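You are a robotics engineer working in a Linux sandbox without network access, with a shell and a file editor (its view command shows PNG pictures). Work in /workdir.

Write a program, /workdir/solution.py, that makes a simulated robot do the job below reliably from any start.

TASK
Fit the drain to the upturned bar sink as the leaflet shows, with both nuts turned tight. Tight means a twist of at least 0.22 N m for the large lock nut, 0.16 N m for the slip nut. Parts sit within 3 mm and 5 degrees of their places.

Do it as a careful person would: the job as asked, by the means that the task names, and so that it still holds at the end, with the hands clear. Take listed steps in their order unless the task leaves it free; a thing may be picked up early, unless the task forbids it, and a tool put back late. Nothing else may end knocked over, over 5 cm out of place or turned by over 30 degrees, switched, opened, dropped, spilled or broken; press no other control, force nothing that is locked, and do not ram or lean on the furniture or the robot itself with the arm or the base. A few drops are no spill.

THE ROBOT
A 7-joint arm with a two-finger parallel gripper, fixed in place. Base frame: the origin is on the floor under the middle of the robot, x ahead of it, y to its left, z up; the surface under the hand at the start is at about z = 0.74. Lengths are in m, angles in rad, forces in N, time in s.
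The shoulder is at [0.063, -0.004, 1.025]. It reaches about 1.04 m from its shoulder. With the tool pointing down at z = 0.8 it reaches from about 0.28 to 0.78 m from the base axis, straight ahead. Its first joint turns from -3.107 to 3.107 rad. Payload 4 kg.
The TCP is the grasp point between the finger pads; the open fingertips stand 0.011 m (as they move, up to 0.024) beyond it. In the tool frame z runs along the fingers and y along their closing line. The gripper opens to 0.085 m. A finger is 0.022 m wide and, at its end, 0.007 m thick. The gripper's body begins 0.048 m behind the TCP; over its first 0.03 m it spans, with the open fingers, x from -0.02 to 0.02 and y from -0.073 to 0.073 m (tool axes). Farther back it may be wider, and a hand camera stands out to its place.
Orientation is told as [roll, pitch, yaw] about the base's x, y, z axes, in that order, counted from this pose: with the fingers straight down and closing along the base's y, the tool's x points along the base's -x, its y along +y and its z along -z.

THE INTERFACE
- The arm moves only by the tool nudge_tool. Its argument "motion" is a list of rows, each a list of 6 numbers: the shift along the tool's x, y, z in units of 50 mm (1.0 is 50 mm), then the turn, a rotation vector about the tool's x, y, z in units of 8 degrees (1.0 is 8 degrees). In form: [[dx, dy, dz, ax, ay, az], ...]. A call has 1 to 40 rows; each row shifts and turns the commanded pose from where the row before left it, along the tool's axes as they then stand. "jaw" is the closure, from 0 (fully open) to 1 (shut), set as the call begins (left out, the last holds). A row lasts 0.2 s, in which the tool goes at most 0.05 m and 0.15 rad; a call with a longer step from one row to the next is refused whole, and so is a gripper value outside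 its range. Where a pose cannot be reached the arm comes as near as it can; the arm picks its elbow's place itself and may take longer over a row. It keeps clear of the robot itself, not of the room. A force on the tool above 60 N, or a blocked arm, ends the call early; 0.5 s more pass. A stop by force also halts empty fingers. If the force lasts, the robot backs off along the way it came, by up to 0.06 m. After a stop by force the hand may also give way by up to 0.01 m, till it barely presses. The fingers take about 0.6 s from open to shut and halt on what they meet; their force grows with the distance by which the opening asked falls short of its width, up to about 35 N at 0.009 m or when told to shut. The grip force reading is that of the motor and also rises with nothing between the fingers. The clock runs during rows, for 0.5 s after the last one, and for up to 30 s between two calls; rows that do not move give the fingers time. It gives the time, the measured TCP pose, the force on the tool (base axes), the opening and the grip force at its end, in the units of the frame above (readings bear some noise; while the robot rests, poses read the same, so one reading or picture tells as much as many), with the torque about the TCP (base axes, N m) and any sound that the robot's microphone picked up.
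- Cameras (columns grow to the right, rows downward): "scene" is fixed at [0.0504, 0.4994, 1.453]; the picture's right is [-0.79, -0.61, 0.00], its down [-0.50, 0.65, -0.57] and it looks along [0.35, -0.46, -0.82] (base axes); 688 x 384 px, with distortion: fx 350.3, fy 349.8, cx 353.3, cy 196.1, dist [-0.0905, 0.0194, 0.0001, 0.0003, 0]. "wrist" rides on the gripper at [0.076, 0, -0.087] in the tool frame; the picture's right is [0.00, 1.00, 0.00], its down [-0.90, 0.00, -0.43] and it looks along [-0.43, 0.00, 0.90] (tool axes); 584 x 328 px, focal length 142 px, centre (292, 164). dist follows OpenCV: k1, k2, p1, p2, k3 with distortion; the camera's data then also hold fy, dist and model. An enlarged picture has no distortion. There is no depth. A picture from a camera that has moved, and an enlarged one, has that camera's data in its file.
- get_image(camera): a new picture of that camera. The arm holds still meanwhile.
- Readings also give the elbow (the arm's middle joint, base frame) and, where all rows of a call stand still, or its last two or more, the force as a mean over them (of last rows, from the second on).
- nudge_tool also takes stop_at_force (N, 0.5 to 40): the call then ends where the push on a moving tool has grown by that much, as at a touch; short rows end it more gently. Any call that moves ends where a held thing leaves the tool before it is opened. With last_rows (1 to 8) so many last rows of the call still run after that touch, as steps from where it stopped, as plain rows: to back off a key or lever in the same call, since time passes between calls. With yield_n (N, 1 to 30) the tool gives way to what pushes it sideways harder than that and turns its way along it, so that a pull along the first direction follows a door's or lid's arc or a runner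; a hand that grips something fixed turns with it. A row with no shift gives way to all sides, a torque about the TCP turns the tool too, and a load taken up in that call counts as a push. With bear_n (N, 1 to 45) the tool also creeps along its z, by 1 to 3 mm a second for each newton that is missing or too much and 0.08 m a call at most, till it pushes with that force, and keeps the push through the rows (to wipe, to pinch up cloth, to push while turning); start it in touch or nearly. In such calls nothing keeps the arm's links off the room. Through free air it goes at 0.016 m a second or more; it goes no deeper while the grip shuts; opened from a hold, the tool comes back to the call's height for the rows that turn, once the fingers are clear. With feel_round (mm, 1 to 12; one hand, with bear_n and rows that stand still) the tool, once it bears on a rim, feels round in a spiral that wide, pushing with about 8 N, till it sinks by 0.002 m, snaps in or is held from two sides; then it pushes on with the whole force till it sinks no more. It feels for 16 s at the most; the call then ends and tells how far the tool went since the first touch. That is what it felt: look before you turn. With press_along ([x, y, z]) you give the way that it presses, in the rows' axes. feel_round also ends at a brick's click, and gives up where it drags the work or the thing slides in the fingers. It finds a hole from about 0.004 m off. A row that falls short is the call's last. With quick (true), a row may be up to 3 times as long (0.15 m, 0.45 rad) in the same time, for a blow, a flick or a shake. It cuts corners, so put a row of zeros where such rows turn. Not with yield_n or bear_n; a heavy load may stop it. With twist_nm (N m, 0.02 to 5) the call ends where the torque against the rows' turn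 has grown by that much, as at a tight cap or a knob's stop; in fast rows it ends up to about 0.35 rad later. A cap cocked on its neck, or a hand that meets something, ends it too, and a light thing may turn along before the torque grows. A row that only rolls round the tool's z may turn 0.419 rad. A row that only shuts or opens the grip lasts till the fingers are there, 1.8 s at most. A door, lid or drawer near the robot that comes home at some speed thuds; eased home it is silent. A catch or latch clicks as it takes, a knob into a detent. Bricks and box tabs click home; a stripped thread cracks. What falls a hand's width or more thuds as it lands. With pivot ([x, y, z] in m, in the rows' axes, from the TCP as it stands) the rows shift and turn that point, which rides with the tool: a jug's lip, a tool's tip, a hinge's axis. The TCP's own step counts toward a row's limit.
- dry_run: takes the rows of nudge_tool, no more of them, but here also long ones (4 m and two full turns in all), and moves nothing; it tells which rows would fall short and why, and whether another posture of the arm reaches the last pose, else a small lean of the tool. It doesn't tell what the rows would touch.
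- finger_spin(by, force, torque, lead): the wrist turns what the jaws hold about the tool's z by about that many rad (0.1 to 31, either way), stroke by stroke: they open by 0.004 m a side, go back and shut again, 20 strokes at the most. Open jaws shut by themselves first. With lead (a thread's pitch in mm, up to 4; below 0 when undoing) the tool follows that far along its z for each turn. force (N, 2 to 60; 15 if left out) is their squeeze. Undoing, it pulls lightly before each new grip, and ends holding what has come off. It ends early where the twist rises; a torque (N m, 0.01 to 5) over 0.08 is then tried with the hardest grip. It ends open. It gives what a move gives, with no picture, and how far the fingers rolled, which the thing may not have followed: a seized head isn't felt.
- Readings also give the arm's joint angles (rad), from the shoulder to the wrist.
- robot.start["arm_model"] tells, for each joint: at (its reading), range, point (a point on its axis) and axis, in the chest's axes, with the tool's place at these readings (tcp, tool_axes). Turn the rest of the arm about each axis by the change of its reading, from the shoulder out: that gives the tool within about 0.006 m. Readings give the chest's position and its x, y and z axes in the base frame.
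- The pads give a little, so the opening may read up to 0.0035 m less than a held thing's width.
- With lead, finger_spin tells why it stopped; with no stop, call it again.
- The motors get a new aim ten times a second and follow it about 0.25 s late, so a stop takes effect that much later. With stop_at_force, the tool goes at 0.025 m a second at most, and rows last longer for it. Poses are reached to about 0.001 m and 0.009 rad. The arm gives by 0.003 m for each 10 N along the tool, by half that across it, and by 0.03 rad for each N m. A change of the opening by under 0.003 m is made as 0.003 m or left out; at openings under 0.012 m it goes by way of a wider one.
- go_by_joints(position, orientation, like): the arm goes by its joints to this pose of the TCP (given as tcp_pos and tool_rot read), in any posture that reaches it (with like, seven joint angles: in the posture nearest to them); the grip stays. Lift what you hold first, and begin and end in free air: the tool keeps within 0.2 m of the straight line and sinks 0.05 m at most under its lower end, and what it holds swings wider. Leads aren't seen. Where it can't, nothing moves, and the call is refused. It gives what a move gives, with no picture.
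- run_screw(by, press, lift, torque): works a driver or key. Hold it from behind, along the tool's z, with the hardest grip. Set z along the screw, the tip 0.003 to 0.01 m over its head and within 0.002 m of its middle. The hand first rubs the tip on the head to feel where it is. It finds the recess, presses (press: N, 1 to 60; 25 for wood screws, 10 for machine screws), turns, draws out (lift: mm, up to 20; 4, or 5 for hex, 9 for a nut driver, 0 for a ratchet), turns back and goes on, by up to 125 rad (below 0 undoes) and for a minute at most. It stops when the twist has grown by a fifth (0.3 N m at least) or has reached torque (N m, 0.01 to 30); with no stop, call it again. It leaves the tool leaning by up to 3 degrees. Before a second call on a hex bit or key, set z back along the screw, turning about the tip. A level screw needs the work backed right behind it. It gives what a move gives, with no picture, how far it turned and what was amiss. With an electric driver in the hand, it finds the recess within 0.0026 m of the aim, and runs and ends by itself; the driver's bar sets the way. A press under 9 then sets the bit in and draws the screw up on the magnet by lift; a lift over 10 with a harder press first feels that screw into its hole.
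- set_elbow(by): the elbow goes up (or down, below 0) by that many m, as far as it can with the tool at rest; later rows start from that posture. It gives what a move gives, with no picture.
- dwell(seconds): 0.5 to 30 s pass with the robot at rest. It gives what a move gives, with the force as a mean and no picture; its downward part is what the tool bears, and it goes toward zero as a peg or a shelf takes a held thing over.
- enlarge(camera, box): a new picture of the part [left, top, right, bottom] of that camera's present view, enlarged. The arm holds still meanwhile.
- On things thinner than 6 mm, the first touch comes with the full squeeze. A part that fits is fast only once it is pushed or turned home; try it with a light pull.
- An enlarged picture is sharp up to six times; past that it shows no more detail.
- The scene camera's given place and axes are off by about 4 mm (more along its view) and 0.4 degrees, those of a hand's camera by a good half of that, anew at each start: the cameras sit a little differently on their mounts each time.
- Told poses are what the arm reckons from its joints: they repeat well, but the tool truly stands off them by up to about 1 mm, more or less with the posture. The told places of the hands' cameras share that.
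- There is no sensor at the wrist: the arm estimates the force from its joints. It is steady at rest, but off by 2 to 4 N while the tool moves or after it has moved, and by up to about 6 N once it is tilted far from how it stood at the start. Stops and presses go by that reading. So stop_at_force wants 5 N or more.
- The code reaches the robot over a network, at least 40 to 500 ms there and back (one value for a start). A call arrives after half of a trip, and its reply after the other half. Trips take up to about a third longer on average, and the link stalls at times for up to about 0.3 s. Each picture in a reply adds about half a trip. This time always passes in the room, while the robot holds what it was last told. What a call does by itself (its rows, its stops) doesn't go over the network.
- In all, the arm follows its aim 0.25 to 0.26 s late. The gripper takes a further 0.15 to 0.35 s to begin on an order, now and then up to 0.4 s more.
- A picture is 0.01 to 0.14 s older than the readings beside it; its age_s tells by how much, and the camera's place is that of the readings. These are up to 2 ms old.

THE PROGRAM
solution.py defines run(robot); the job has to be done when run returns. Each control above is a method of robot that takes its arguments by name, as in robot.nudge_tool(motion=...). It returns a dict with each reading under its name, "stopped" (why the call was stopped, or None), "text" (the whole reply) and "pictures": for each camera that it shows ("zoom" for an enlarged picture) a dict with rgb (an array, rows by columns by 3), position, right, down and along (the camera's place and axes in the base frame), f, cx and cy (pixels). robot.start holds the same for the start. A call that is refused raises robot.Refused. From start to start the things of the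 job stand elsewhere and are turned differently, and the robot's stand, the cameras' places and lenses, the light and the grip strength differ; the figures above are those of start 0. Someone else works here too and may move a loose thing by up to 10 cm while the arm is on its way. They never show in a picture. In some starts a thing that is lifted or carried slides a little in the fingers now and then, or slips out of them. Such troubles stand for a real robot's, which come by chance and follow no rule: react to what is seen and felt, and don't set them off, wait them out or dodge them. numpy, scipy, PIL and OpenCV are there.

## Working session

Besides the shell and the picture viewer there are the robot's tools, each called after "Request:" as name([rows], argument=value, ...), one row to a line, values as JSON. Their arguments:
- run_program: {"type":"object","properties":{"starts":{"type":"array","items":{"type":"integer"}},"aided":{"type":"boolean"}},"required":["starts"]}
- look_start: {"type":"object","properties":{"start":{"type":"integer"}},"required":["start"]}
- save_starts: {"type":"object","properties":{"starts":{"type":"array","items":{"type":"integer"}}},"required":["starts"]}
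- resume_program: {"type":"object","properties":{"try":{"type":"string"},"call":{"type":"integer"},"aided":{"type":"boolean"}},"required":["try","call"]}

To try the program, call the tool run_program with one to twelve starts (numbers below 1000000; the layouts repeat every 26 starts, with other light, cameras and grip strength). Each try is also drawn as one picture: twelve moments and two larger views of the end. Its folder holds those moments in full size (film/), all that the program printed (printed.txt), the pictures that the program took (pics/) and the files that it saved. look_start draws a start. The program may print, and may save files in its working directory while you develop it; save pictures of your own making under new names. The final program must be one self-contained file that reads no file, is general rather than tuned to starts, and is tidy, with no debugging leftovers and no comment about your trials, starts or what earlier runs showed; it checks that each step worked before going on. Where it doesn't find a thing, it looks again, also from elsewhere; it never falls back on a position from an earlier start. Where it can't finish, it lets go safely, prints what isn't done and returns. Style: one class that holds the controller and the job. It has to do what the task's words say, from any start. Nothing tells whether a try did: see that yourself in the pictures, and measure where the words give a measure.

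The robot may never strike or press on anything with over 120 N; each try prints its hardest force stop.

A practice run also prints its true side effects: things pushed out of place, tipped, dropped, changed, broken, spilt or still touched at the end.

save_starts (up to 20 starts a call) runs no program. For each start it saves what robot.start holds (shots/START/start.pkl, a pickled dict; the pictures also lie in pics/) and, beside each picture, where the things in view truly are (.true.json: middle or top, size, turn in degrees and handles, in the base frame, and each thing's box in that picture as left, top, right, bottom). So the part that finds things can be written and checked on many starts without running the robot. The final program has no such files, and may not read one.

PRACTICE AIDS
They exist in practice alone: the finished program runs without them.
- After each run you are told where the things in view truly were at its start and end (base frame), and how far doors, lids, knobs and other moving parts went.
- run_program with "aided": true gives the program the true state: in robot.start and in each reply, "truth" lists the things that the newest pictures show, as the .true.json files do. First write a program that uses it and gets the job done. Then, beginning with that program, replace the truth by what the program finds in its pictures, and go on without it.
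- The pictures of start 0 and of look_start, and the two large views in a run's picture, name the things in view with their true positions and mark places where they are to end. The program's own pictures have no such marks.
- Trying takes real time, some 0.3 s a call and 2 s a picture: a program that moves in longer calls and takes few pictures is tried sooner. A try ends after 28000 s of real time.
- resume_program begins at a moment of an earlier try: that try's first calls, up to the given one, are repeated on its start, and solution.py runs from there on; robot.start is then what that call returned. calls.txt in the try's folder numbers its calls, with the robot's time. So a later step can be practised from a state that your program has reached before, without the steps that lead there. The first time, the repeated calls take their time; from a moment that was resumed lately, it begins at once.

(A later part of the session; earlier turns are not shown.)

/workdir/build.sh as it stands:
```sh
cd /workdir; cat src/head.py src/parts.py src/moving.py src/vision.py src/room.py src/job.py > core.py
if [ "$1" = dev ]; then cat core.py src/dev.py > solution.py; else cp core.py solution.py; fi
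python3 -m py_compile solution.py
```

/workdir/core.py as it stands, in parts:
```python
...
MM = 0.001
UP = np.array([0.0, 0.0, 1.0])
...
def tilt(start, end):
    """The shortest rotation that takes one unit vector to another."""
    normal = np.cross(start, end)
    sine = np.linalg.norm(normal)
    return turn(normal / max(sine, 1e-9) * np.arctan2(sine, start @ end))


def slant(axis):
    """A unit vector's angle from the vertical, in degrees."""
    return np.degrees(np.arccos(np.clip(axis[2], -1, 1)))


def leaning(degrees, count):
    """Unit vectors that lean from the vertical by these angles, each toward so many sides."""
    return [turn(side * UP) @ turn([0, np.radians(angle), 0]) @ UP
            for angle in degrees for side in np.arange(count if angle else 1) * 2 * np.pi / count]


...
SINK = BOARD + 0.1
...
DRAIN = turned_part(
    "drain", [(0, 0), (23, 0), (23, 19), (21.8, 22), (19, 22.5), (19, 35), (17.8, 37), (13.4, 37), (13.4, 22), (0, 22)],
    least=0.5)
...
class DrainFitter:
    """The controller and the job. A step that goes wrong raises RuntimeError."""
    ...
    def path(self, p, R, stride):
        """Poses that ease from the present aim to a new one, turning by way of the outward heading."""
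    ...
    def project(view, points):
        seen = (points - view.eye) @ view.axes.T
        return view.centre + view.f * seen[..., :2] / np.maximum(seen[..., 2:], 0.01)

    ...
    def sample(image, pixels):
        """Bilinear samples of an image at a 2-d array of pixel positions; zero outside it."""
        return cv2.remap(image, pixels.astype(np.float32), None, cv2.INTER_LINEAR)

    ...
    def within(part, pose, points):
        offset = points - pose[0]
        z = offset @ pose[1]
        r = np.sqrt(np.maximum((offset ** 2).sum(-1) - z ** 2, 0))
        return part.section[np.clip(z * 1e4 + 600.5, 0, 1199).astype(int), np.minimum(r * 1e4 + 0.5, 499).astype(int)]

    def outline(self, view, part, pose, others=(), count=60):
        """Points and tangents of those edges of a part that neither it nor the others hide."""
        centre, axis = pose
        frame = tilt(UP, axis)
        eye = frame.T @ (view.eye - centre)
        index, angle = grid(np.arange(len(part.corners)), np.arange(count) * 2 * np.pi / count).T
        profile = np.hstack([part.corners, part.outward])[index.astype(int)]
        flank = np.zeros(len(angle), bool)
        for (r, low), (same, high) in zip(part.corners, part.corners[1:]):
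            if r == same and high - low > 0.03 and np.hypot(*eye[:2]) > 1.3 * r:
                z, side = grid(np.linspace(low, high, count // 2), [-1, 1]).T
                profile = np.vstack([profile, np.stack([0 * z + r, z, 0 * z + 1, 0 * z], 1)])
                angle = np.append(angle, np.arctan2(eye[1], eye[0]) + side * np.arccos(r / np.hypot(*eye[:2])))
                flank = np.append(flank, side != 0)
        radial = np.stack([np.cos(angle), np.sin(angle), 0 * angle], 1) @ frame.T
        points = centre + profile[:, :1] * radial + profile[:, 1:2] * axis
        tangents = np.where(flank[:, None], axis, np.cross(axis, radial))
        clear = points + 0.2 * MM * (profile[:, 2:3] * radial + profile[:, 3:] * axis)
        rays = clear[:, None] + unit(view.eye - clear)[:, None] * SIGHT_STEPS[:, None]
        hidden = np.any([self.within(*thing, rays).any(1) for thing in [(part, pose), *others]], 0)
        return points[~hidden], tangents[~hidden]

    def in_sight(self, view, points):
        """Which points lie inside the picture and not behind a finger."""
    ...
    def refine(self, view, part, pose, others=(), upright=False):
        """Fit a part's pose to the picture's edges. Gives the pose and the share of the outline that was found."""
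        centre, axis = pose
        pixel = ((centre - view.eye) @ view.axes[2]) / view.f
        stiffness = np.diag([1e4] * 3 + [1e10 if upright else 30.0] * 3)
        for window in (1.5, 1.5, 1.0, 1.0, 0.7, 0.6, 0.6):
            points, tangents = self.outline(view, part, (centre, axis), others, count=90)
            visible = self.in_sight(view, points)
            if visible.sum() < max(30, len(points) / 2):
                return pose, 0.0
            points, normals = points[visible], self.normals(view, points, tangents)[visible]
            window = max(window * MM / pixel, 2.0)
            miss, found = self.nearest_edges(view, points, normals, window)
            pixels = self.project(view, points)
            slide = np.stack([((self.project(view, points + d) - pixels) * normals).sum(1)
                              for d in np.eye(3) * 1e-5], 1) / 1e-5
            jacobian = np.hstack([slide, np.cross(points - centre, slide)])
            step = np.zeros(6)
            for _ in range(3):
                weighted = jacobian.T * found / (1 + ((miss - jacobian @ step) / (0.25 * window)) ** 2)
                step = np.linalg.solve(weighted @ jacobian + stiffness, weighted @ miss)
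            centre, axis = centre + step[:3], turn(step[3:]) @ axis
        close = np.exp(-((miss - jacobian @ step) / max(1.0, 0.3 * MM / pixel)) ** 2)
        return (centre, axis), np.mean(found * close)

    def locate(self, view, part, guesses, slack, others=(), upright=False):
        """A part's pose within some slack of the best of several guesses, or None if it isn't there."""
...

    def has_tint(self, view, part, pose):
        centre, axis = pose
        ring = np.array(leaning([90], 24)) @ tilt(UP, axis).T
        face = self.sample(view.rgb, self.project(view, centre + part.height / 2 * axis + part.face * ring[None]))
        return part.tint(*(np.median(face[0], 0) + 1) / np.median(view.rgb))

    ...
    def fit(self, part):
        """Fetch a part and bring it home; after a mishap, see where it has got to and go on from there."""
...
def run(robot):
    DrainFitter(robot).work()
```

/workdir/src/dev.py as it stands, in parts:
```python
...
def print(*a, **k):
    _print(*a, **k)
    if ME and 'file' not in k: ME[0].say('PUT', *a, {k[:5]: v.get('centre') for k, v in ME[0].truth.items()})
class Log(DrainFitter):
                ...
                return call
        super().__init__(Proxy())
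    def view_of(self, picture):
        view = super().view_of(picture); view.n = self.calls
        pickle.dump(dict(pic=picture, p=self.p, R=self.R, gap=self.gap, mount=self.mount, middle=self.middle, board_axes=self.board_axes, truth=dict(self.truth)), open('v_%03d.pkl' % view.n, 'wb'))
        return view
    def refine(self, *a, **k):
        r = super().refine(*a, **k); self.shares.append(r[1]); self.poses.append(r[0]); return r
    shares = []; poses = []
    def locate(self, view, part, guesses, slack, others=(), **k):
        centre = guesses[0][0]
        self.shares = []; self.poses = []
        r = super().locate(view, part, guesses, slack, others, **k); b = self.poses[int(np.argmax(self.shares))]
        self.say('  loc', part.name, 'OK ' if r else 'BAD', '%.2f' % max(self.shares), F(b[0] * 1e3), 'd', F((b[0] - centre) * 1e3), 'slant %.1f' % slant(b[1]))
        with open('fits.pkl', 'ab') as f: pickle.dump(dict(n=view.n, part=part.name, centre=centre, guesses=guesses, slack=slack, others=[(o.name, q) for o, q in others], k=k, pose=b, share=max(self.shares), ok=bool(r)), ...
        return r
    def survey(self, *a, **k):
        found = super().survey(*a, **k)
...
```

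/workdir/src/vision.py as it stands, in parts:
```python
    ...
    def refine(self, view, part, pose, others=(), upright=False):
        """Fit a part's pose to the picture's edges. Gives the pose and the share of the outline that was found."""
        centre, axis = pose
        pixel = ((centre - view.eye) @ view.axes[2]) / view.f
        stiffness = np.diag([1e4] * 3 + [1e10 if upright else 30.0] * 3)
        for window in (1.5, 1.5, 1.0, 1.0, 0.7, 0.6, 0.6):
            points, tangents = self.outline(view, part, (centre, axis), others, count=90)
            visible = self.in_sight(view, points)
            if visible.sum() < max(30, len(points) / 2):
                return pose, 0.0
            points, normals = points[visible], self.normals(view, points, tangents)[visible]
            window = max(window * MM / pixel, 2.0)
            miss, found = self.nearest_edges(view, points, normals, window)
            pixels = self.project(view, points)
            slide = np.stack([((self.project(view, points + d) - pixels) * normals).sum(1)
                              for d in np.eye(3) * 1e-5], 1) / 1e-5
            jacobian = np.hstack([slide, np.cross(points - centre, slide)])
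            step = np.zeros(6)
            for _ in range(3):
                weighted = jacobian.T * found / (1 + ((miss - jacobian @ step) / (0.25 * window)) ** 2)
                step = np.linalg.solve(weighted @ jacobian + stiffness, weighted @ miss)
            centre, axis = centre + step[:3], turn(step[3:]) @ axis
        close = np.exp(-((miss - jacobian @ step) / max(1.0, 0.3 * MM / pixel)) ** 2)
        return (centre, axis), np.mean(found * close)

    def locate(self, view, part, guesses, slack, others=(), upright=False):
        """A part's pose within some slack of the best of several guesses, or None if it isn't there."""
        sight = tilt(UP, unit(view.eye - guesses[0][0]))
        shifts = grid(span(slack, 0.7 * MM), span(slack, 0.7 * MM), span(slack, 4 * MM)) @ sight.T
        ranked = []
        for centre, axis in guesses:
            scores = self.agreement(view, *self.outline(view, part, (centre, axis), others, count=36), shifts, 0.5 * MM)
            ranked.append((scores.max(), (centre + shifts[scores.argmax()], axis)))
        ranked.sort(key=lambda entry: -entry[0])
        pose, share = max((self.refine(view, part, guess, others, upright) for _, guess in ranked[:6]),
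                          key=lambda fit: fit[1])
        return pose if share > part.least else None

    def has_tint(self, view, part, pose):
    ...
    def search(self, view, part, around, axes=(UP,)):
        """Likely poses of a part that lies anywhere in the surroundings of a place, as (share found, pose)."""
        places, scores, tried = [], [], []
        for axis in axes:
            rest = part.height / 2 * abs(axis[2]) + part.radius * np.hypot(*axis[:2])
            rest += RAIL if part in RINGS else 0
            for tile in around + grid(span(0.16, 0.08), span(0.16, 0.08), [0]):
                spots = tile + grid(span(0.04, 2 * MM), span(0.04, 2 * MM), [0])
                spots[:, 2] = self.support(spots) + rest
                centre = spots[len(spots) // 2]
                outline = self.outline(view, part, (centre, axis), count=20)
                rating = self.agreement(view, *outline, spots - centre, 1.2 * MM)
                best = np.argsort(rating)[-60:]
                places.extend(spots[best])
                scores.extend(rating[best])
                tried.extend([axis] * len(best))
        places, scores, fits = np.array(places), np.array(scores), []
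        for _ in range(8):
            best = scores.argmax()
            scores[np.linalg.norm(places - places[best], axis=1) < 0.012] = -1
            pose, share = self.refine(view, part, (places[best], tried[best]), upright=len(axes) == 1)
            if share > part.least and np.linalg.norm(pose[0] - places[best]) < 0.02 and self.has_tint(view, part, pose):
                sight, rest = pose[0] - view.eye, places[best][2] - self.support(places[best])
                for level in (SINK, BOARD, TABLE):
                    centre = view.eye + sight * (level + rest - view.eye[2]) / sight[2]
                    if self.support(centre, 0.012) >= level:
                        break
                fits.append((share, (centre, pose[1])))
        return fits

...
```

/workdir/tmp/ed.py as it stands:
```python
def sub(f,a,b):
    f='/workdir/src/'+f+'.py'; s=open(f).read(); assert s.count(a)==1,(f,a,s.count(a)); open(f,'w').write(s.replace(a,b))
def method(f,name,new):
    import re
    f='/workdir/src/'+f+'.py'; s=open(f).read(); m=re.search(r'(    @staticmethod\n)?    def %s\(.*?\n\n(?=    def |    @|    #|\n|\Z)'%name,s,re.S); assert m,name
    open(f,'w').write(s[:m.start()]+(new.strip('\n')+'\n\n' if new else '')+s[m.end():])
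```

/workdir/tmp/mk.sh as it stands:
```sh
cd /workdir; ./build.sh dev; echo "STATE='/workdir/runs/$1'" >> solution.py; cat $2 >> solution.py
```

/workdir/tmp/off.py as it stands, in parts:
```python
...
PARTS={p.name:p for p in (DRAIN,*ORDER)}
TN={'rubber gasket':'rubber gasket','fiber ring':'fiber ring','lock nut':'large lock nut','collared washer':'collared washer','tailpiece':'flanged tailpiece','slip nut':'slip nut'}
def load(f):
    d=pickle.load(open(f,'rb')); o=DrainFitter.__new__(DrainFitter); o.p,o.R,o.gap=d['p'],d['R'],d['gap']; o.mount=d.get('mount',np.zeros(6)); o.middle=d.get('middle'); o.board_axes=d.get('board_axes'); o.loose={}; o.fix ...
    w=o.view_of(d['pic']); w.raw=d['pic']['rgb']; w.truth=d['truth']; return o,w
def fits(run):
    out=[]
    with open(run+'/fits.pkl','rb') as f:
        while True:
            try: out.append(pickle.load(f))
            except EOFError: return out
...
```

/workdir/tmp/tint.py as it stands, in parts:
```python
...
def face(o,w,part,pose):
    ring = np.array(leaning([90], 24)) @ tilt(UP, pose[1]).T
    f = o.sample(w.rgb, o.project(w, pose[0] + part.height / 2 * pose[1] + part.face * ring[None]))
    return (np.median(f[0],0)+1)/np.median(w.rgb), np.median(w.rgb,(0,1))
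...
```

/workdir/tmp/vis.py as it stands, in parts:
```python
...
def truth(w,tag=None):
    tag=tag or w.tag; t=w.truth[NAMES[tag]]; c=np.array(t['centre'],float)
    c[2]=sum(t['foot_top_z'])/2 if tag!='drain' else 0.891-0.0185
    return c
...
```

View /workdir/tmp/a.png

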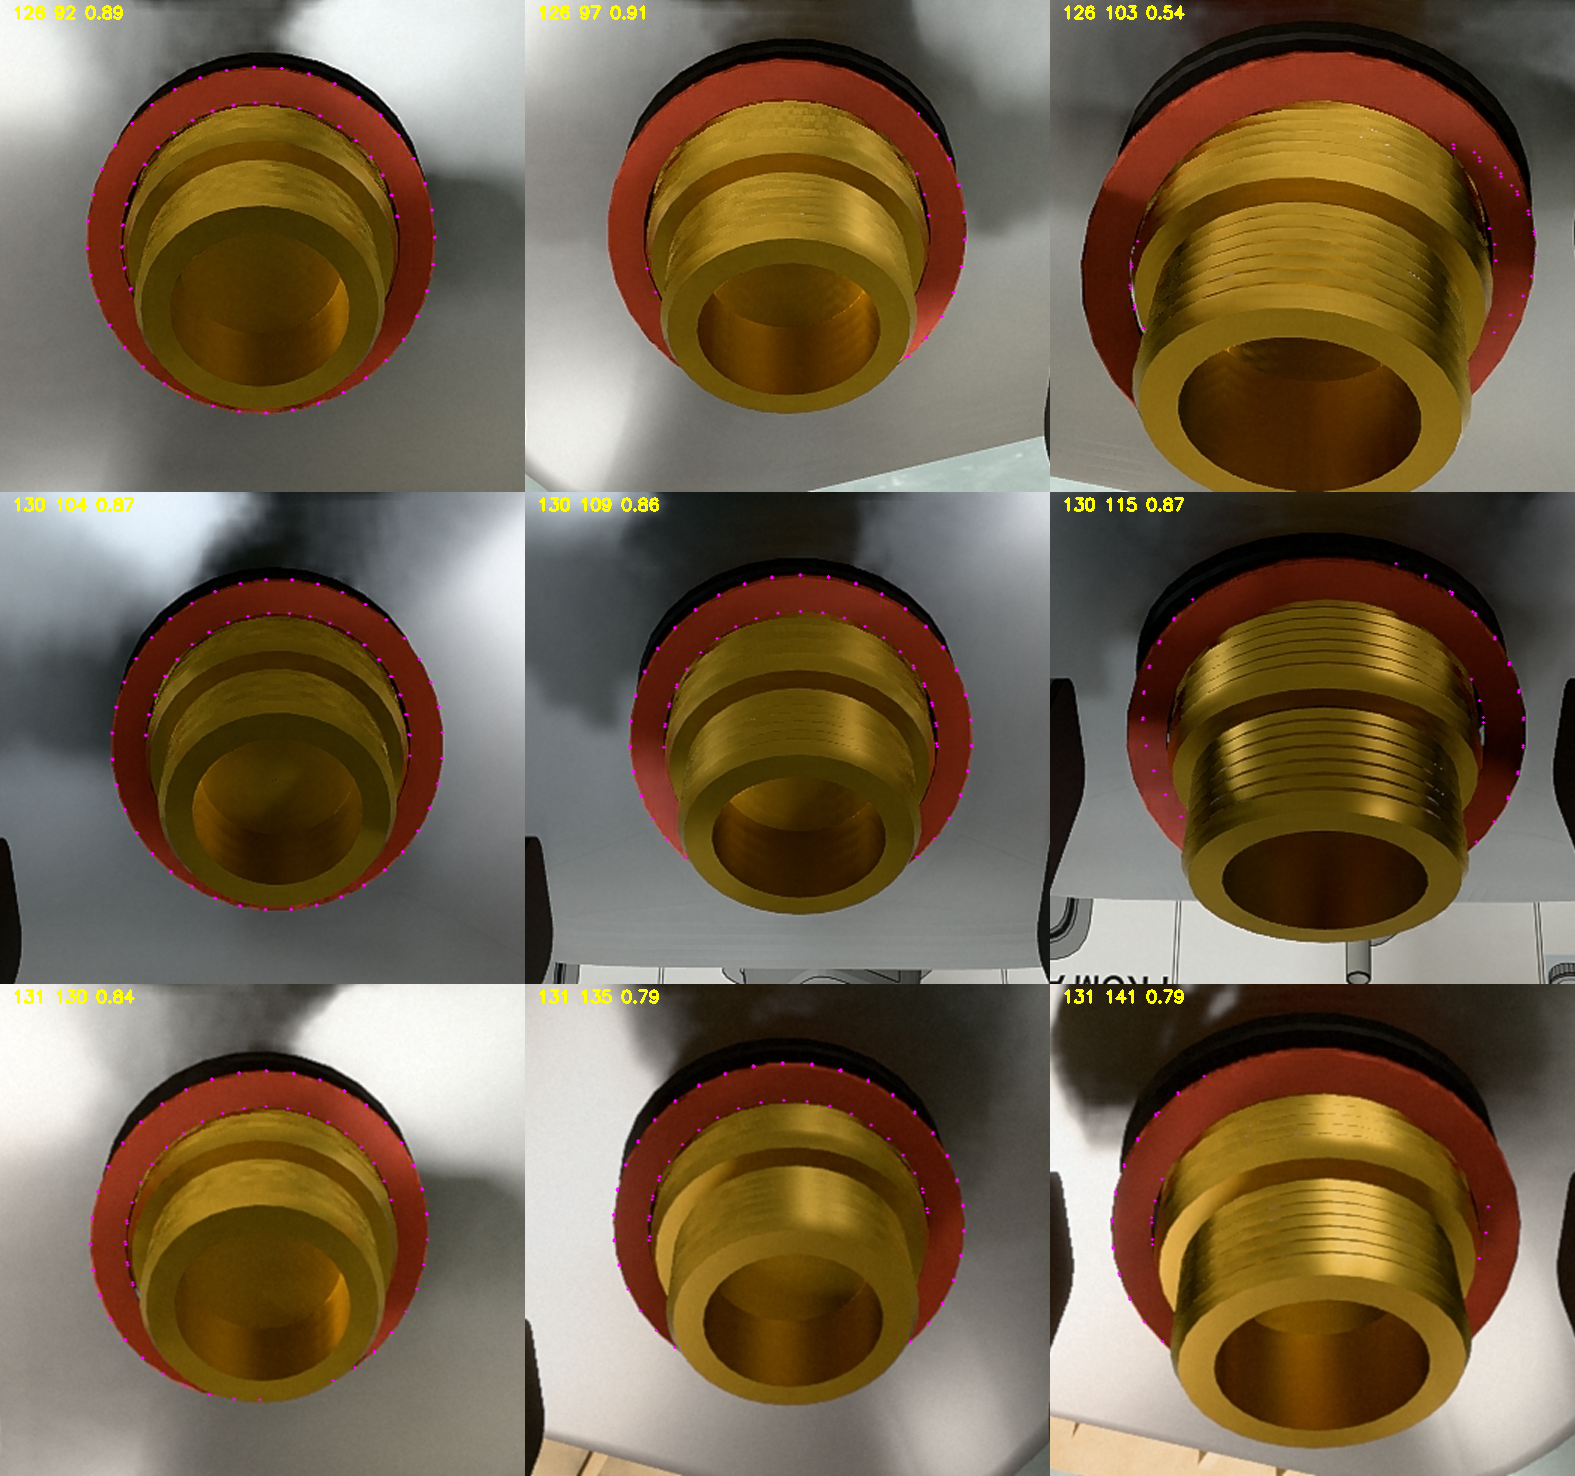

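```bash
cd /workdir && cat > tmp/e16.py <<'EOF'
from ed import *
sub('vision','''        close = np.exp(-((miss - jacobian @ step) / max(1.0, 0.3 * MM / pixel)) ** 2)
''','''        if any(self.within(*thing, self.top_face(part, (centre, axis))).any() for thing in others):
            return pose, 0.0
        close = np.exp(-((miss - jacobian @ step) / max(1.0, 0.3 * MM / pixel)) ** 2)
''')
method('vision','has_tint','''
    def has_tint(self, view, part, pose):
        colours = self.sample(view.rgb, self.project(view, self.top_face(part, pose)[None]))[0]
        return part.tint(*(np.median(colours, 0) + 1) / np.median(view.rgb))
''')
sub('vision','''    def outline(self, view, part, pose, others=(), count=60):
''','''    @staticmethod
    def top_face(part, pose):
        """Points round the middle of a part's top face."""
        centre, axis = pose
        return centre + part.height / 2 * axis + part.face * np.array(leaning([90], 24)) @ tilt(UP, axis).T

    def outline(self, view, part, pose, others=(), count=60):
''')
EOF
python3 tmp/e16.py && ./build.sh && cat > tmp/regress.py <<'EOF'
import sys,os; sys.path.insert(0,'/workdir/tmp')
from off import *
from multiprocessing import Pool
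cv2.setNumThreads(1)
def one(run):
    out=[]; n=0
    for f in fits(run):
        if not f['others']: continue
        part=PARTS[f['part']]; oth=[(PARTS[k],q) for k,q in f['others']]; n+=1
        if not any(DrainFitter.within(*t,DrainFitter.top_face(part,f['pose'])).any() for t in oth): continue
        o,w=load(run+'/v_%03d.pkl'%f['n'])
        r=o.locate(w,part,f['guesses'],f['slack'],oth,**f['k'])
        t=w.truth.get(TN.get(f['part']),{}).get('centre')
        out.append('%s %d %s old %s %.2f %s sl %.0f | new %s | truth %s'%(run[5:],f['n'],f['part'],f['ok'],f['share'],np.round(f['pose'][0]*1e3,1),slant(f['pose'][1]),r and (np.round(r[0]*1e3,1),round(float(slant(r[1]))),bool(o.has_tint(w,part,r))),t))
    return n,out
if __name__=='__main__':
    runs=sorted(r for p in sys.argv[1:] for r in glob.glob('runs/%s_*'%p))
    with Pool(2) as p: R=p.map(one,runs)
    print(sum(r[0] for r in R),'fits with others')
    for r in R:
        for l in r[1]: print(l)
EOF
python3 tmp/regress.py 032 044 046 047
```

```text
644 fits with others
032_start101 91 fiber ring old True 0.76 [ 605.  -299.7  859.3] sl 0 | new (array([ 604.9, -299.7,  859.3]), 1, True) | truth [0.605, -0.3, 0.859]
032_start102 55 rubber gasket old True 0.55 [ 597.3 -197.7  854.8] sl 33 | new None | truth [0.515, 0.011, 0.764]
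032_start102 57 rubber gasket old False 0.31 [ 596.1 -205.8  852.4] sl 19 | new None | truth [0.515, 0.011, 0.764]
032_start102 148 fiber ring old True 0.81 [ 605.4 -200.9  859. ] sl 0 | new (array([ 605.3, -201. ,  862.1]), 10, True) | truth [0.605, -0.201, 0.859]
032_start81 90 fiber ring old True 0.77 [ 654.4 -200.4  859. ] sl 1 | new (array([ 655.7, -200.6,  865.6]), 11, True) | truth [0.655, -0.2, 0.859]
032_start90 90 fiber ring old True 0.79 [ 604.7 -251.1  859.1] sl 1 | new None | truth [0.605, -0.251, 0.859]
032_start91 91 fiber ring old True 0.81 [ 605.6 -249.1  858.3] sl 1 | new (array([ 605.8, -249.1,  857.8]), 6, True) | truth [0.605, -0.249, 0.859]
032_start92 90 fiber ring old True 0.74 [ 604.6 -300.8  858.9] sl 1 | new (array([ 605. , -300.8,  860.9]), 4, True) | truth [0.604, -0.3, 0.859]
032_start98 91 fiber ring old True 0.77 [ 606.3 -199.2  857.9] sl 1 | new None | truth [0.605, -0.2, 0.859]
032_start99 102 fiber ring old True 0.79 [ 606.  -150.2  858.7] sl 0 | new None | truth [0.605, -0.151, 0.859]
044_start121 92 fiber ring old True 0.78 [ 656.  -150.8  859. ] sl 1 | new (array([ 656. , -150.9,  858.5]), 3, True) | truth None
044_start125 92 fiber ring old True 0.82 [ 604.2 -151.1  858.3] sl 0 | new None | truth None
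044_start126 105 fiber ring old True 0.81 [ 607.8 -199.7  856.9] sl 6 | new None | truth None
044_start126 107 fiber ring old True 0.85 [ 607.7 -199.3  856.2] sl 4 | new None | truth None
044_start126 113 fiber ring old True 0.80 [ 607.5 -199.7  856.5] sl 4 | new None | truth None
044_start126 115 fiber ring old True 0.82 [ 607.7 -199.3  856.6] sl 4 | new None | truth None
044_start126 148 fiber ring old True 0.80 [ 607.7 -199.6  856.9] sl 5 | new None | truth None
044_start126 150 fiber ring old True 0.85 [ 607.6 -199.3  856.4] sl 3 | new None | truth None
044_start126 183 fiber ring old True 0.85 [ 607.7 -199.8  857.1] sl 6 | new None | truth None
044_start126 185 fiber ring old True 0.84 [ 607.8 -199.1  856.5] sl 4 | new None | truth None
044_start126 218 fiber ring old True 0.81 [ 607.7 -199.6  856.7] sl 4 | new None | truth None
044_start126 220 fiber ring old True 0.84 [ 607.8 -199.5  856.3] sl 3 | new None | truth None
044_start126 253 fiber ring old True 0.80 [ 607.6 -199.5  856.6] sl 4 | new None | truth None
044_start126 255 fiber ring old True 0.82 [ 607.7 -199.5  856.2] sl 3 | new None | truth None
044_start126 288 fiber ring old True 0.80 [ 607.8 -199.6  856.6] sl 4 | new None | truth None
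044_start126 290 fiber ring old True 0.85 [ 607.8 -199.3  856.3] sl 3 | new None | truth None
044_start126 323 fiber ring old True 0.89 [ 607.7 -199.5  856.6] sl 4 | new None | truth None
044_start126 325 fiber ring old True 0.84 [ 607.7 -199.3  856. ] sl 3 | new None | truth None
044_start131 93 fiber ring old True 0.81 [ 604.6 -251.8  858.6] sl 0 | new (array([ 606.5, -252.4,  865.6]), 10, True) | truth None
047_start122 197 fiber ring old True 0.84 [644.2 101.6 858.5] sl 0 | new (array([645.7, 102.3, 865. ]), 9, True) | truth [0.644, 0.101, 0.859]
047_start122 199 fiber ring old True 0.85 [644.3 101.6 858.7] sl 0 | new (array([645.2, 102.1, 863.2]), 6, True) | truth [0.644, 0.101, 0.859]
047_start126 97 fiber ring old True 0.91 [ 602.3 -200.2  861.3] sl 35 | new (array([ 607.4, -200.3,  870.2]), 21, True) | truth [0.606, -0.201, 0.87]
047_start126 103 fiber ring old True 0.54 [ 596.  -205.1  860.2] sl 10 | new None | truth [0.606, -0.201, 0.87]
047_start127 143 fiber ring old True 0.64 [ 605.  -300.7  868.3] sl 22 | new (array([ 604.5, -300.5,  869.9]), 17, True) | truth [0.604, -0.3, 0.87]
047_start129 148 fiber ring old True 0.81 [605.4  48.7 858.4] sl 0 | new (array([605.9,  48.5, 862.3]), 8, True) | truth [0.605, 0.049, 0.859]
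047_start129 150 fiber ring old True 0.80 [605.4  48.7 858.3] sl 1 | new (array([605.5,  48.6, 858.9]), 2, True) | truth [0.605, 0.049, 0.859]
047_start130 115 fiber ring old True 0.87 [592.9  49.7 865. ] sl 25 | new (array([596. ,  50.2, 869.4]), 22, True) | truth [0.596, 0.05, 0.87]
047_start131 141 fiber ring old True 0.79 [ 603.8 -246.1  862. ] sl 19 | new (array([ 604.9, -251.6,  869.8]), 14, True) | truth [0.605, -0.25, 0.87]
```

```bash
cd /workdir && cat > tmp/e17.py <<'EOF'
from ed import *
sub('vision','''        if any(self.within(*thing, self.top_face(part, (centre, axis))).any() for thing in others):
            return pose, 0.0
''','''        face = self.top_face(part, (centre, axis))
        if any(self.within(other, place, face).any() for other, place in others if other is DRAIN):
            return pose, 0.0  # sunk into the drain, it would match well only because most of it is hidden
''')
EOF
python3 tmp/e17.py && ./build.sh && sed -i 's/\.any() for t in oth): continue/.any() for t in oth if t[0] is DRAIN): continue/' tmp/regress.py && python3 tmp/regress.py 026 032 044 046 047; grep -h "loc rubber" runs/044_start12[34789]/log.txt | awk '{print}' | cut -c1-110 | tail -12
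```

```text
 41    91   loc rubber gasket OK  0.69 [516.2, 15.6, 785.0] d [0.7, 0.4, -0.2] slant 0.1
 44    98   loc rubber gasket OK  0.70 [570.6, -149.4, 913.1] d [-0.6, 0.6, -0.0] slant 0.4
 48   102   loc rubber gasket OK  0.69 [606.6, -200.3, 905.5] d [0.2, -0.5, 0.2] slant 0.4
 56   110   loc rubber gasket OK  0.69 [606.4, -199.5, 871.3] d [0.7, 0.5, 15.3] slant 17.7
 68   130   loc rubber gasket OK  0.58 [605.1, -199.8, 856.4] d [-0.7, 0.2, 0.4] slant 2.2
 32    85   loc rubber gasket OK  0.66 [515.4, 264.4, 764.1] d [-0.4, -0.5, 0.1] slant 0.2
 38    95   loc rubber gasket OK  0.63 [515.3, 264.4, 764.1] d [-0.1, -0.0, -0.0] slant 0.2
 41    99   loc rubber gasket OK  0.63 [515.2, 265.0, 783.7] d [0.1, -0.1, 0.1] slant 0.2
 44   106   loc rubber gasket OK  0.65 [551.6, 79.7, 912.9] d [-0.3, -0.0, -0.1] slant 0.2
 48   110   loc rubber gasket OK  0.64 [605.4, 49.0, 905.6] d [0.1, -0.1, 0.4] slant 0.1
 56   120   loc rubber gasket OK  0.68 [605.7, 47.2, 871.3] d [0.5, -1.9, 15.3] slant 25.8
 68   139   loc rubber gasket OK  0.55 [604.3, 49.2, 855.8] d [-0.9, 0.1, -0.2] slant 3.8multiprocessing.pool.RemoteTraceback: 
"""
Traceback (most recent call last):
  File "/workdir/tmp/regress.py", line 12, in one
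    r=o.locate(w,part,f['guesses'],f['slack'],oth,**f['k'])
                      ~^^^^^^^^^^^
KeyError: 'guesses'
"""

The above exception was the direct cause of the following exception:

Traceback (most recent call last):
  File "/workdir/tmp/regress.py", line 18, in <module>
    with Pool(2) as p: R=p.map(one,runs)
                         ~~~~~^^^^^^^^^^
KeyError: 'guesses'
```

```bash
cd /workdir && python3 tmp/regress.py 032 044 046 047; cat > tmp/t9.py <<'EOF'
import sys; sys.path.insert(0,'/workdir/tmp')
from off import *
# how near the top face of a true cocked ring comes to the drain
for run in sorted(glob.glob('runs/02[6-9]_*')+glob.glob('runs/03[0-2]_*')+glob.glob('runs/04[4-7]_*')):
    try: fs=fits(run)
    except Exception: continue
    for f in fs:
        if f['part'] in('rubber gasket',) and f['others'] and f['ok'] and slant(f['pose'][1])>8 and f['pose'][0][2]<0.885:
            c=f['others'][0][1][0]; P=DrainFitter.top_face(PARTS[f['part']],f['pose']); r=np.hypot(*(P-c)[:,:2].T)*1e3; z=(P[:,2]-SINK)*1e3
            m=np.where(z<22.3,r-23,r-19).min()
            print(run[5:],f['n'],'z %.1f slant %.0f margin %.1f'%(f['pose'][0][2]*1e3,slant(f['pose'][1]),m))
EOF
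python3 tmp/t9.py
```

```text
644 fits with others
032_start102 55 rubber gasket old True 0.55 [ 597.3 -197.7  854.8] sl 33 | new None | truth [0.515, 0.011, 0.764]
032_start102 57 rubber gasket old False 0.31 [ 596.1 -205.8  852.4] sl 19 | new None | truth [0.515, 0.011, 0.764]
047_start126 103 fiber ring old True 0.54 [ 596.  -205.1  860.2] sl 10 | new (array([ 606.2, -199.7,  864.3]), 17, True) | truth [0.606, -0.201, 0.87]
047_start130 115 fiber ring old True 0.87 [592.9  49.7 865. ] sl 25 | new (array([596. ,  50.2, 869.4]), 22, True) | truth [0.596, 0.05, 0.87]
047_start131 141 fiber ring old True 0.79 [ 603.8 -246.1  862. ] sl 19 | new (array([ 604.9, -251.6,  869.8]), 14, True) | truth [0.605, -0.25, 0.87]
026_start60 56 z 859.5 slant 11 margin -0.7
026_start60 70 z 870.9 slant 17 margin 3.1
026_start60 84 z 870.7 slant 16 margin 2.2
026_start60 93 z 871.8 slant 19 margin 3.1
026_start60 107 z 870.6 slant 17 margin 2.6
026_start60 121 z 870.6 slant 17 margin 2.3
026_start60 130 z 871.8 slant 19 margin 2.9
026_start60 144 z 870.5 slant 17 margin 2.1
026_start61 56 z 871.4 slant 24 margin 2.7
026_start62 55 z 862.7 slant 17 margin 1.2
026_start62 64 z 870.7 slant 26 margin 2.6
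026_start62 73 z 861.1 slant 13 margin 1.5
026_start62 87 z 867.3 slant 13 margin 2.7
027_start60 2 z 871.0 slant 17 margin 2.8
028_start60 2 z 871.0 slant 17 margin 2.8
029_start62 2 z 872.0 slant 24 margin 2.8
030_start62 2 z 871.0 slant 26 margin 2.6
031_start62 2 z 870.2 slant 16 margin 2.6
032_start102 55 z 854.8 slant 33 margin -5.1
032_start102 89 z 870.9 slant 17 margin 2.6
032_start102 101 z 870.8 slant 16 margin 2.6
032_start83 56 z 870.9 slant 18 margin 2.9
032_start84 56 z 870.7 slant 14 margin 3.1
032_start96 55 z 869.8 slant 17 margin 2.6
032_start99 55 z 869.6 slant 11 margin 2.6
044_start123 56 z 870.6 slant 14 margin 2.7
044_start124 56 z 869.1 slant 12 margin 2.5
044_start127 55 z 870.8 slant 14 margin 2.7
044_start128 56 z 871.3 slant 18 margin 3.0
044_start129 56 z 871.3 slant 26 margin 2.1
047_start122 56 z 870.1 slant 12 margin 2.5
047_start127 55 z 870.3 slant 12 margin 3.0
047_start129 56 z 869.6 slant 12 margin 2.6
047_start130 56 z 870.6 slant 19 margin 2.3
047_start131 56 z 870.8 slant 13 margin 2.8
```

```bash
cd /workdir && cat > tmp/regress2.py <<'EOF'
import sys,os; sys.path.insert(0,'/workdir/tmp')
from off import *
from multiprocessing import Pool
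cv2.setNumThreads(1)
def one(run):
    out=[]
    for f in fits(run):
        if not f['others'] or f['part'] in('drain',) : continue
        if len(f['guesses'])==1: continue
        part=PARTS[f['part']]; oth=[(PARTS[k],q) for k,q in f['others']]
        if f['pose'][0][2]>0.9 or np.linalg.norm((f['pose'][0]-oth[0][1][0])[:2])>0.02: continue
        o,w=load(run+'/v_%03d.pkl'%f['n']); C=[]; ref=o.refine
        o.top_face=lambda *a: np.zeros((1,3))
        def spy(*a,**k):
            r=ref(*a,**k); P,_=o.outline(w,part,r[0],oth,90); C.append((r[0],r[1],o.in_sight(w,P).sum() if len(P) else 0)); return r
        o.refine=spy; o.locate(w,part,f['guesses'],f['slack'],oth,**f['k'])
        out.append((run[5:],f['n'],f['part'],C,w.truth.get(TN[f['part']],{}).get('centre')))
    return out
if __name__=='__main__':
    runs=sorted(r for p in sys.argv[1:] for r in glob.glob('runs/%s_*'%p))
    with Pool(2) as p: R=sum(p.map(one,runs),[])
    pickle.dump(R,open('tmp/r2.pkl','wb')); print(len(R))
    for run,n,name,C,t in R:
        b=[max(C,key=lambda c:c[1]*c[2]**a) for a in(0,0.5,1)]
        if max(np.linalg.norm(x[0][0]-b[0][0][0]) for x in b)>0.001:
            print(run,n,name,t,*['| %s sl%.0f %.2f n%d'%(np.round(x[0][0]*1e3,1),slant(x[0][1]),x[1],x[2]) for x in b])
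EOF
time python3 tmp/regress2.py 032 044 046 047
```

```text
232
032_start102 57 rubber gasket [0.515, 0.011, 0.764] | [ 596.1 -205.8  852.4] sl19 0.31 n70 | [ 599.1 -205.   858.3] sl16 0.29 n87 | [ 599.1 -205.   858.3] sl16 0.29 n87
047_start126 97 fiber ring [0.606, -0.201, 0.87] | [ 602.3 -200.2  861.3] sl35 0.91 n56 | [ 607.4 -200.3  870.2] sl21 0.85 n197 | [ 607.4 -200.3  870.2] sl21 0.85 n197
047_start126 103 fiber ring [0.606, -0.201, 0.87] | [ 596.  -205.1  860.2] sl10 0.54 n68 | [ 610.5 -199.4  868.9] sl18 0.45 n195 | [ 610.5 -199.4  868.9] sl18 0.45 n195
047_start127 143 fiber ring [0.604, -0.3, 0.87] | [ 605.  -300.7  868.3] sl22 0.64 n149 | [ 605.  -300.7  868.3] sl22 0.64 n149 | [ 603.8 -300.4  873.4] sl10 0.54 n186
047_start130 115 fiber ring [0.596, 0.05, 0.87] | [592.9  49.7 865. ] sl25 0.87 n97 | [596.   50.2 869.4] sl22 0.79 n196 | [596.   50.2 869.4] sl22 0.79 n196
047_start131 141 fiber ring [0.605, -0.25, 0.87] | [ 603.8 -246.1  862. ] sl19 0.79 n68 | [ 604.9 -251.6  869.8] sl14 0.77 n187 | [ 604.9 -251.6  869.8] sl14 0.77 n187
real	1m10.624s
user	2m5.943s
sys	0m6.002s
```

```bash
cd /workdir && cat > tmp/e18.py <<'EOF'
from ed import *
sub('vision','''        face = self.top_face(part, (centre, axis))
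        if any(self.within(other, place, face).any() for other, place in others if other is DRAIN):
            return pose, 0.0  # sunk into the drain, it would match well only because most of it is hidden
''','')
method('vision','top_face','')
method('vision','has_tint','''
    def has_tint(self, view, part, pose):
        centre, axis = pose
        ring = np.array(leaning([90], 24)) @ tilt(UP, axis).T
        face = self.sample(view.rgb, self.project(view, centre + part.height / 2 * axis + part.face * ring[None]))
        return part.tint(*(np.median(face[0], 0) + 1) / np.median(view.rgb))
''')
sub('vision','Gives the pose and the share of the outline that was found.','Gives the pose and how well each point in sight matches.')
sub('vision','                return pose, 0.0\n','                return pose, np.zeros(1)\n')
sub('vision','return (centre, axis), np.mean(found * close)','return (centre, axis), found * close')
sub('vision','''        pose, share = max((self.refine(view, part, guess, others, upright) for _, guess in ranked[:6]),
                          key=lambda fit: fit[1])
        return pose if share > part.least else None
''','''        # A pose that hides most of the outline matches by chance, so the number of points counts too.
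        pose, matches = max((self.refine(view, part, guess, others, upright) for _, guess in ranked[:6]),
                            key=lambda fit: fit[1].mean() * np.sqrt(len(fit[1])))
        return pose if matches.mean() > part.least else None
''')
sub('vision','''            pose, share = self.refine(view, part, (places[best], tried[best]), upright=len(axes) == 1)
''','''            pose, matches = self.refine(view, part, (places[best], tried[best]), upright=len(axes) == 1)
            share = matches.mean()
''')
sub('dev','self.shares.append(r[1]);','self.shares.append(r[1].mean()); self.ranks.append(r[1].mean() * len(r[1]) ** .5);')
sub('dev','shares = []; poses = []\n    def','shares = []; poses = []; ranks = []\n    def')
sub('dev','self.shares = []; self.poses = []','self.shares = []; self.poses = []; self.ranks = []')
sub('dev','b = self.poses[int(np.argmax(self.shares))]','i = int(np.argmax(self.ranks)); b = self.poses[i]; self.shares = [self.shares[i]]')
EOF
python3 tmp/e18.py && ./build.sh && diff tmp/src_v2/vision.py src/vision.py; cat > tmp/regress3.py <<'EOF'
import sys,os; sys.path.insert(0,'/workdir/tmp')
from off import *
from multiprocessing import Pool
cv2.setNumThreads(1)
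def one(run):
    out=[]; n=0
    for f in fits(run):
        if len(f['guesses'])==1: continue
        part=PARTS[f['part']]; oth=[(PARTS[k],q) for k,q in f['others']]; n+=1
        o,w=load(run+'/v_%03d.pkl'%f['n'])
        r=o.locate(w,part,f['guesses'],f['slack'],oth,**f['k'])
        if bool(r)!=f['ok'] or (r and (np.linalg.norm(r[0]-f['pose'][0])>0.0003 or r[1]@f['pose'][1]<np.cos(np.radians(1)))):
            out.append('%s %d %s g%d old %s %.2f %s sl %.1f | new %s'%(run[5:],f['n'],f['part'],len(f['guesses']),f['ok'],f['share'],np.round(f['pose'][0]*1e3,1),slant(f['pose'][1]),r and (np.round(r[0]*1e3,1),round(float(slant(r[1])),1))))
    return n,out
if __name__=='__main__':
    runs=sorted(r for p in sys.argv[1:] for r in glob.glob('runs/%s_*'%p))
    with Pool(2) as p: R=p.map(one,runs)
    print(sum(r[0] for r in R),'fits')
    for r in R:
        for l in r[1]: print(l)
EOF
time python3 tmp/regress3.py 044 047 042
```

```text
109c109
<         """Fit a part's pose to the picture's edges. Gives the pose and the share of the outline that was found."""
---
>         """Fit a part's pose to the picture's edges. Gives the pose and how well each point in sight matches."""
117c117
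<                 return pose, 0.0
---
>                 return pose, np.zeros(1)
131c131
<         return (centre, axis), np.mean(found * close)
---
>         return (centre, axis), found * close
142,144c142,145
<         pose, share = max((self.refine(view, part, guess, others, upright) for _, guess in ranked[:6]),
<                           key=lambda fit: fit[1])
<         return pose if share > part.least else None
---
>         # A pose that hides most of the outline matches by chance, so the number of points counts too.
>         pose, matches = max((self.refine(view, part, guess, others, upright) for _, guess in ranked[:6]),
>                             key=lambda fit: fit[1].mean() * np.sqrt(len(fit[1])))
>         return pose if matches.mean() > part.least else None
172c173,174
<             pose, share = self.refine(view, part, (places[best], tried[best]), upright=len(axes) == 1)
---
>             pose, matches = self.refine(view, part, (places[best], tried[best]), upright=len(axes) == 1)
>             share = matches.mean()
177c179
<                     if self.support(centre) >= level:
---
>                     if self.support(centre, 0.012) >= level:
763 fits
044_start124 104 fiber ring g76 old True 0.78 [ 606.1 -200.3  860.1] sl 1.2 | new (array([ 606.3, -200.4,  860.4]), 1.2)
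044_start126 105 fiber ring g76 old True 0.81 [ 607.8 -199.7  856.9] sl 5.6 | new (array([ 607.7, -199.7,  856.2]), 3.8)
044_start126 148 fiber ring g76 old True 0.80 [ 607.7 -199.6  856.9] sl 4.7 | new (array([ 607.7, -199.6,  856.6]), 3.6)
047_start126 97 fiber ring g10 old True 0.91 [ 602.3 -200.2  861.3] sl 35.0 | new (array([ 607.4, -200.3,  870.2]), 20.7)
047_start126 103 fiber ring g10 old True 0.54 [ 596.  -205.1  860.2] sl 9.8 | new (array([ 610.5, -199.4,  868.9]), 17.6)
047_start130 115 fiber ring g10 old True 0.87 [592.9  49.7 865. ] sl 25.5 | new (array([596. ,  50.2, 869.4]), 21.9)
047_start131 141 fiber ring g10 old True 0.79 [ 603.8 -246.1  862. ] sl 18.8 | new (array([ 604.9, -251.6,  869.8]), 14.3)
real	4m26.681s
user	7m50.683s
sys	0m33.235s
```

```bash
cd /workdir && sh tmp/mk.sh none tmp/wedge2.py && echo built
```

```text
built
```

Request:
run_program(starts=[126,130,131,124], aided=true)

```text
start 126: the program ran to its end; ended at 225 s after 126 calls; force stops 0; side effects: none; picture: runs/048_start126/film.png
truly, at the start (base frame, m): rubber gasket middle [0.515, 0.015, 0.764], turned -90.0 degrees; fiber ring middle [0.605, 0.015, 0.763], turned -90.0 degrees; collared washer middle [0.511, -0.482, 0.761], turned 100.0 degrees; flanged tailpiece middle [0.732, -0.399, 0.791], turned 75.0 degrees; large lock nut middle [0.695, 0.015, 0.76], turned -90.0 degrees; slip nut middle [0.601, -0.455, 0.761], turned 26.0 degrees
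truly, at the end (base frame, m): rubber gasket middle [0.604, -0.2, 0.856], turned -112.0 degrees; fiber ring middle [0.605, -0.2, 0.859], turned 172.0 degrees; collared washer middle [0.511, -0.482, 0.761], turned 100.0 degrees; flanged tailpiece middle [0.732, -0.399, 0.791], turned 75.0 degrees; large lock nut middle [0.695, 0.015, 0.76], turned -90.0 degrees; slip nut middle [0.601, -0.455, 0.761], turned 26.0 degrees; upturned bar sink middle [0.605, -0.2, 0.822], turned -90.0 degrees; sink drain board middle [0.605, -0.2, 0.752], turned -90.0 degrees; leaflet middle [0.877, -0.136, 0.873], turned -92.0 degrees
dir 0 (np.float64(12.3), np.float64(25.2))
dir 3.14 (np.float64(0.0), np.float64(0.4))
seated True

start 130: the program ran to its end; ended at 231 s after 138 calls; force stops 0; side effects: none; picture: runs/048_start130/film.png
truly, at the start (base frame, m): rubber gasket middle [0.685, -0.165, 0.764], turned 90.0 degrees; fiber ring middle [0.595, -0.165, 0.763], turned 90.0 degrees; collared washer middle [0.7, 0.213, 0.761], turned -73.0 degrees; flanged tailpiece middle [0.505, 0.265, 0.791], turned 90.0 degrees; large lock nut middle [0.507, -0.129, 0.76], turned 68.0 degrees; slip nut middle [0.672, 0.289, 0.761], turned -45.0 degrees; leaflet middle [0.323, 0.038, 0.873], turned 90.0 degrees
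truly, at the end (base frame, m): rubber gasket middle [0.594, 0.051, 0.856], turned 102.0 degrees; fiber ring middle [0.594, 0.051, 0.859], turned -174.0 degrees; collared washer middle [0.7, 0.213, 0.761], turned -73.0 degrees; flanged tailpiece middle [0.505, 0.265, 0.791], turned 90.0 degrees; large lock nut middle [0.507, -0.129, 0.76], turned 68.0 degrees; slip nut middle [0.672, 0.289, 0.761], turned -45.0 degrees; upturned bar sink middle [0.594, 0.051, 0.822], turned 90.0 degrees; sink drain board middle [0.595, 0.05, 0.752], turned 90.0 degrees; leaflet middle [0.323, 0.038, 0.873], turned 90.0 degrees
dir 0 (np.float64(10.3), np.float64(23.4))
dir 3.14 (np.float64(-0.2), np.float64(0.8))
seated True

start 131: the program ran to its end; ended at 295 s after 151 calls; force stops 0; side effects: none; picture: runs/048_start131/film.png
truly, at the start (base frame, m): rubber gasket middle [0.515, -0.035, 0.764], turned -90.0 degrees; fiber ring middle [0.605, -0.035, 0.763], turned -90.0 degrees; collared washer middle [0.518, -0.525, 0.761], turned 12.0 degrees; flanged tailpiece middle [0.748, -0.431, 0.791], turned 14.0 degrees; large lock nut middle [0.723, -0.057, 0.76], turned -29.0 degrees; slip nut middle [0.622, -0.526, 0.761], turned 36.0 degrees
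truly, at the end (base frame, m): rubber gasket middle [0.604, -0.25, 0.856], turned -115.0 degrees; fiber ring middle [0.604, -0.25, 0.859], turned 146.0 degrees; collared washer middle [0.518, -0.525, 0.761], turned 12.0 degrees; flanged tailpiece middle [0.748, -0.431, 0.791], turned 14.0 degrees; large lock nut middle [0.723, -0.057, 0.76], turned -29.0 degrees; slip nut middle [0.622, -0.526, 0.761], turned 36.0 degrees; upturned bar sink middle [0.605, -0.25, 0.822], turned -90.0 degrees; sink drain board middle [0.605, -0.25, 0.752], turned -90.0 degrees; leaflet middle [0.88, -0.25, 0.873], turned -90.0 degrees
dir 0 (np.float64(10.9), np.float64(16.6))
dir 3.14 (np.float64(-0.2), np.float64(0.2))
seated True

start 124: the program ran to its end; ended at 246 s after 139 calls; force stops 0; side effects: none; picture: runs/048_start124/film.png
truly, at the start (base frame, m): rubber gasket middle [0.515, 0.015, 0.764], turned -90.0 degrees; fiber ring middle [0.605, 0.015, 0.763], turned -90.0 degrees; collared washer middle [0.517, -0.485, 0.761], turned 120.0 degrees; flanged tailpiece middle [0.725, -0.417, 0.791], turned -111.0 degrees; large lock nut middle [0.72, 0.014, 0.76], turned -139.0 degrees; slip nut middle [0.634, -0.438, 0.761], turned 149.0 degrees; upturned bar sink middle [0.605, -0.2, 0.822], turned -90.0 degrees; sink drain board middle [0.605, -0.2, 0.752], turned -90.0 degrees
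truly, at the end (base frame, m): rubber gasket middle [0.605, -0.2, 0.856], turned -112.0 degrees; fiber ring middle [0.605, -0.2, 0.859], turned 163.0 degrees; collared washer middle [0.517, -0.485, 0.761], turned 120.0 degrees; flanged tailpiece middle [0.725, -0.417, 0.791], turned -111.0 degrees; large lock nut middle [0.72, 0.014, 0.76], turned -139.0 degrees; slip nut middle [0.634, -0.438, 0.761], turned 149.0 degrees; upturned bar sink middle [0.605, -0.2, 0.822], turned -90.0 degrees; sink drain board middle [0.605, -0.2, 0.752], turned -90.0 degrees; leaflet middle [0.88, -0.2, 0.873], turned -90.0 degrees
dir 0 (np.float64(11.3), np.float64(15.3))
dir 3.14 (np.float64(0.0), np.float64(0.4))
seated True
```

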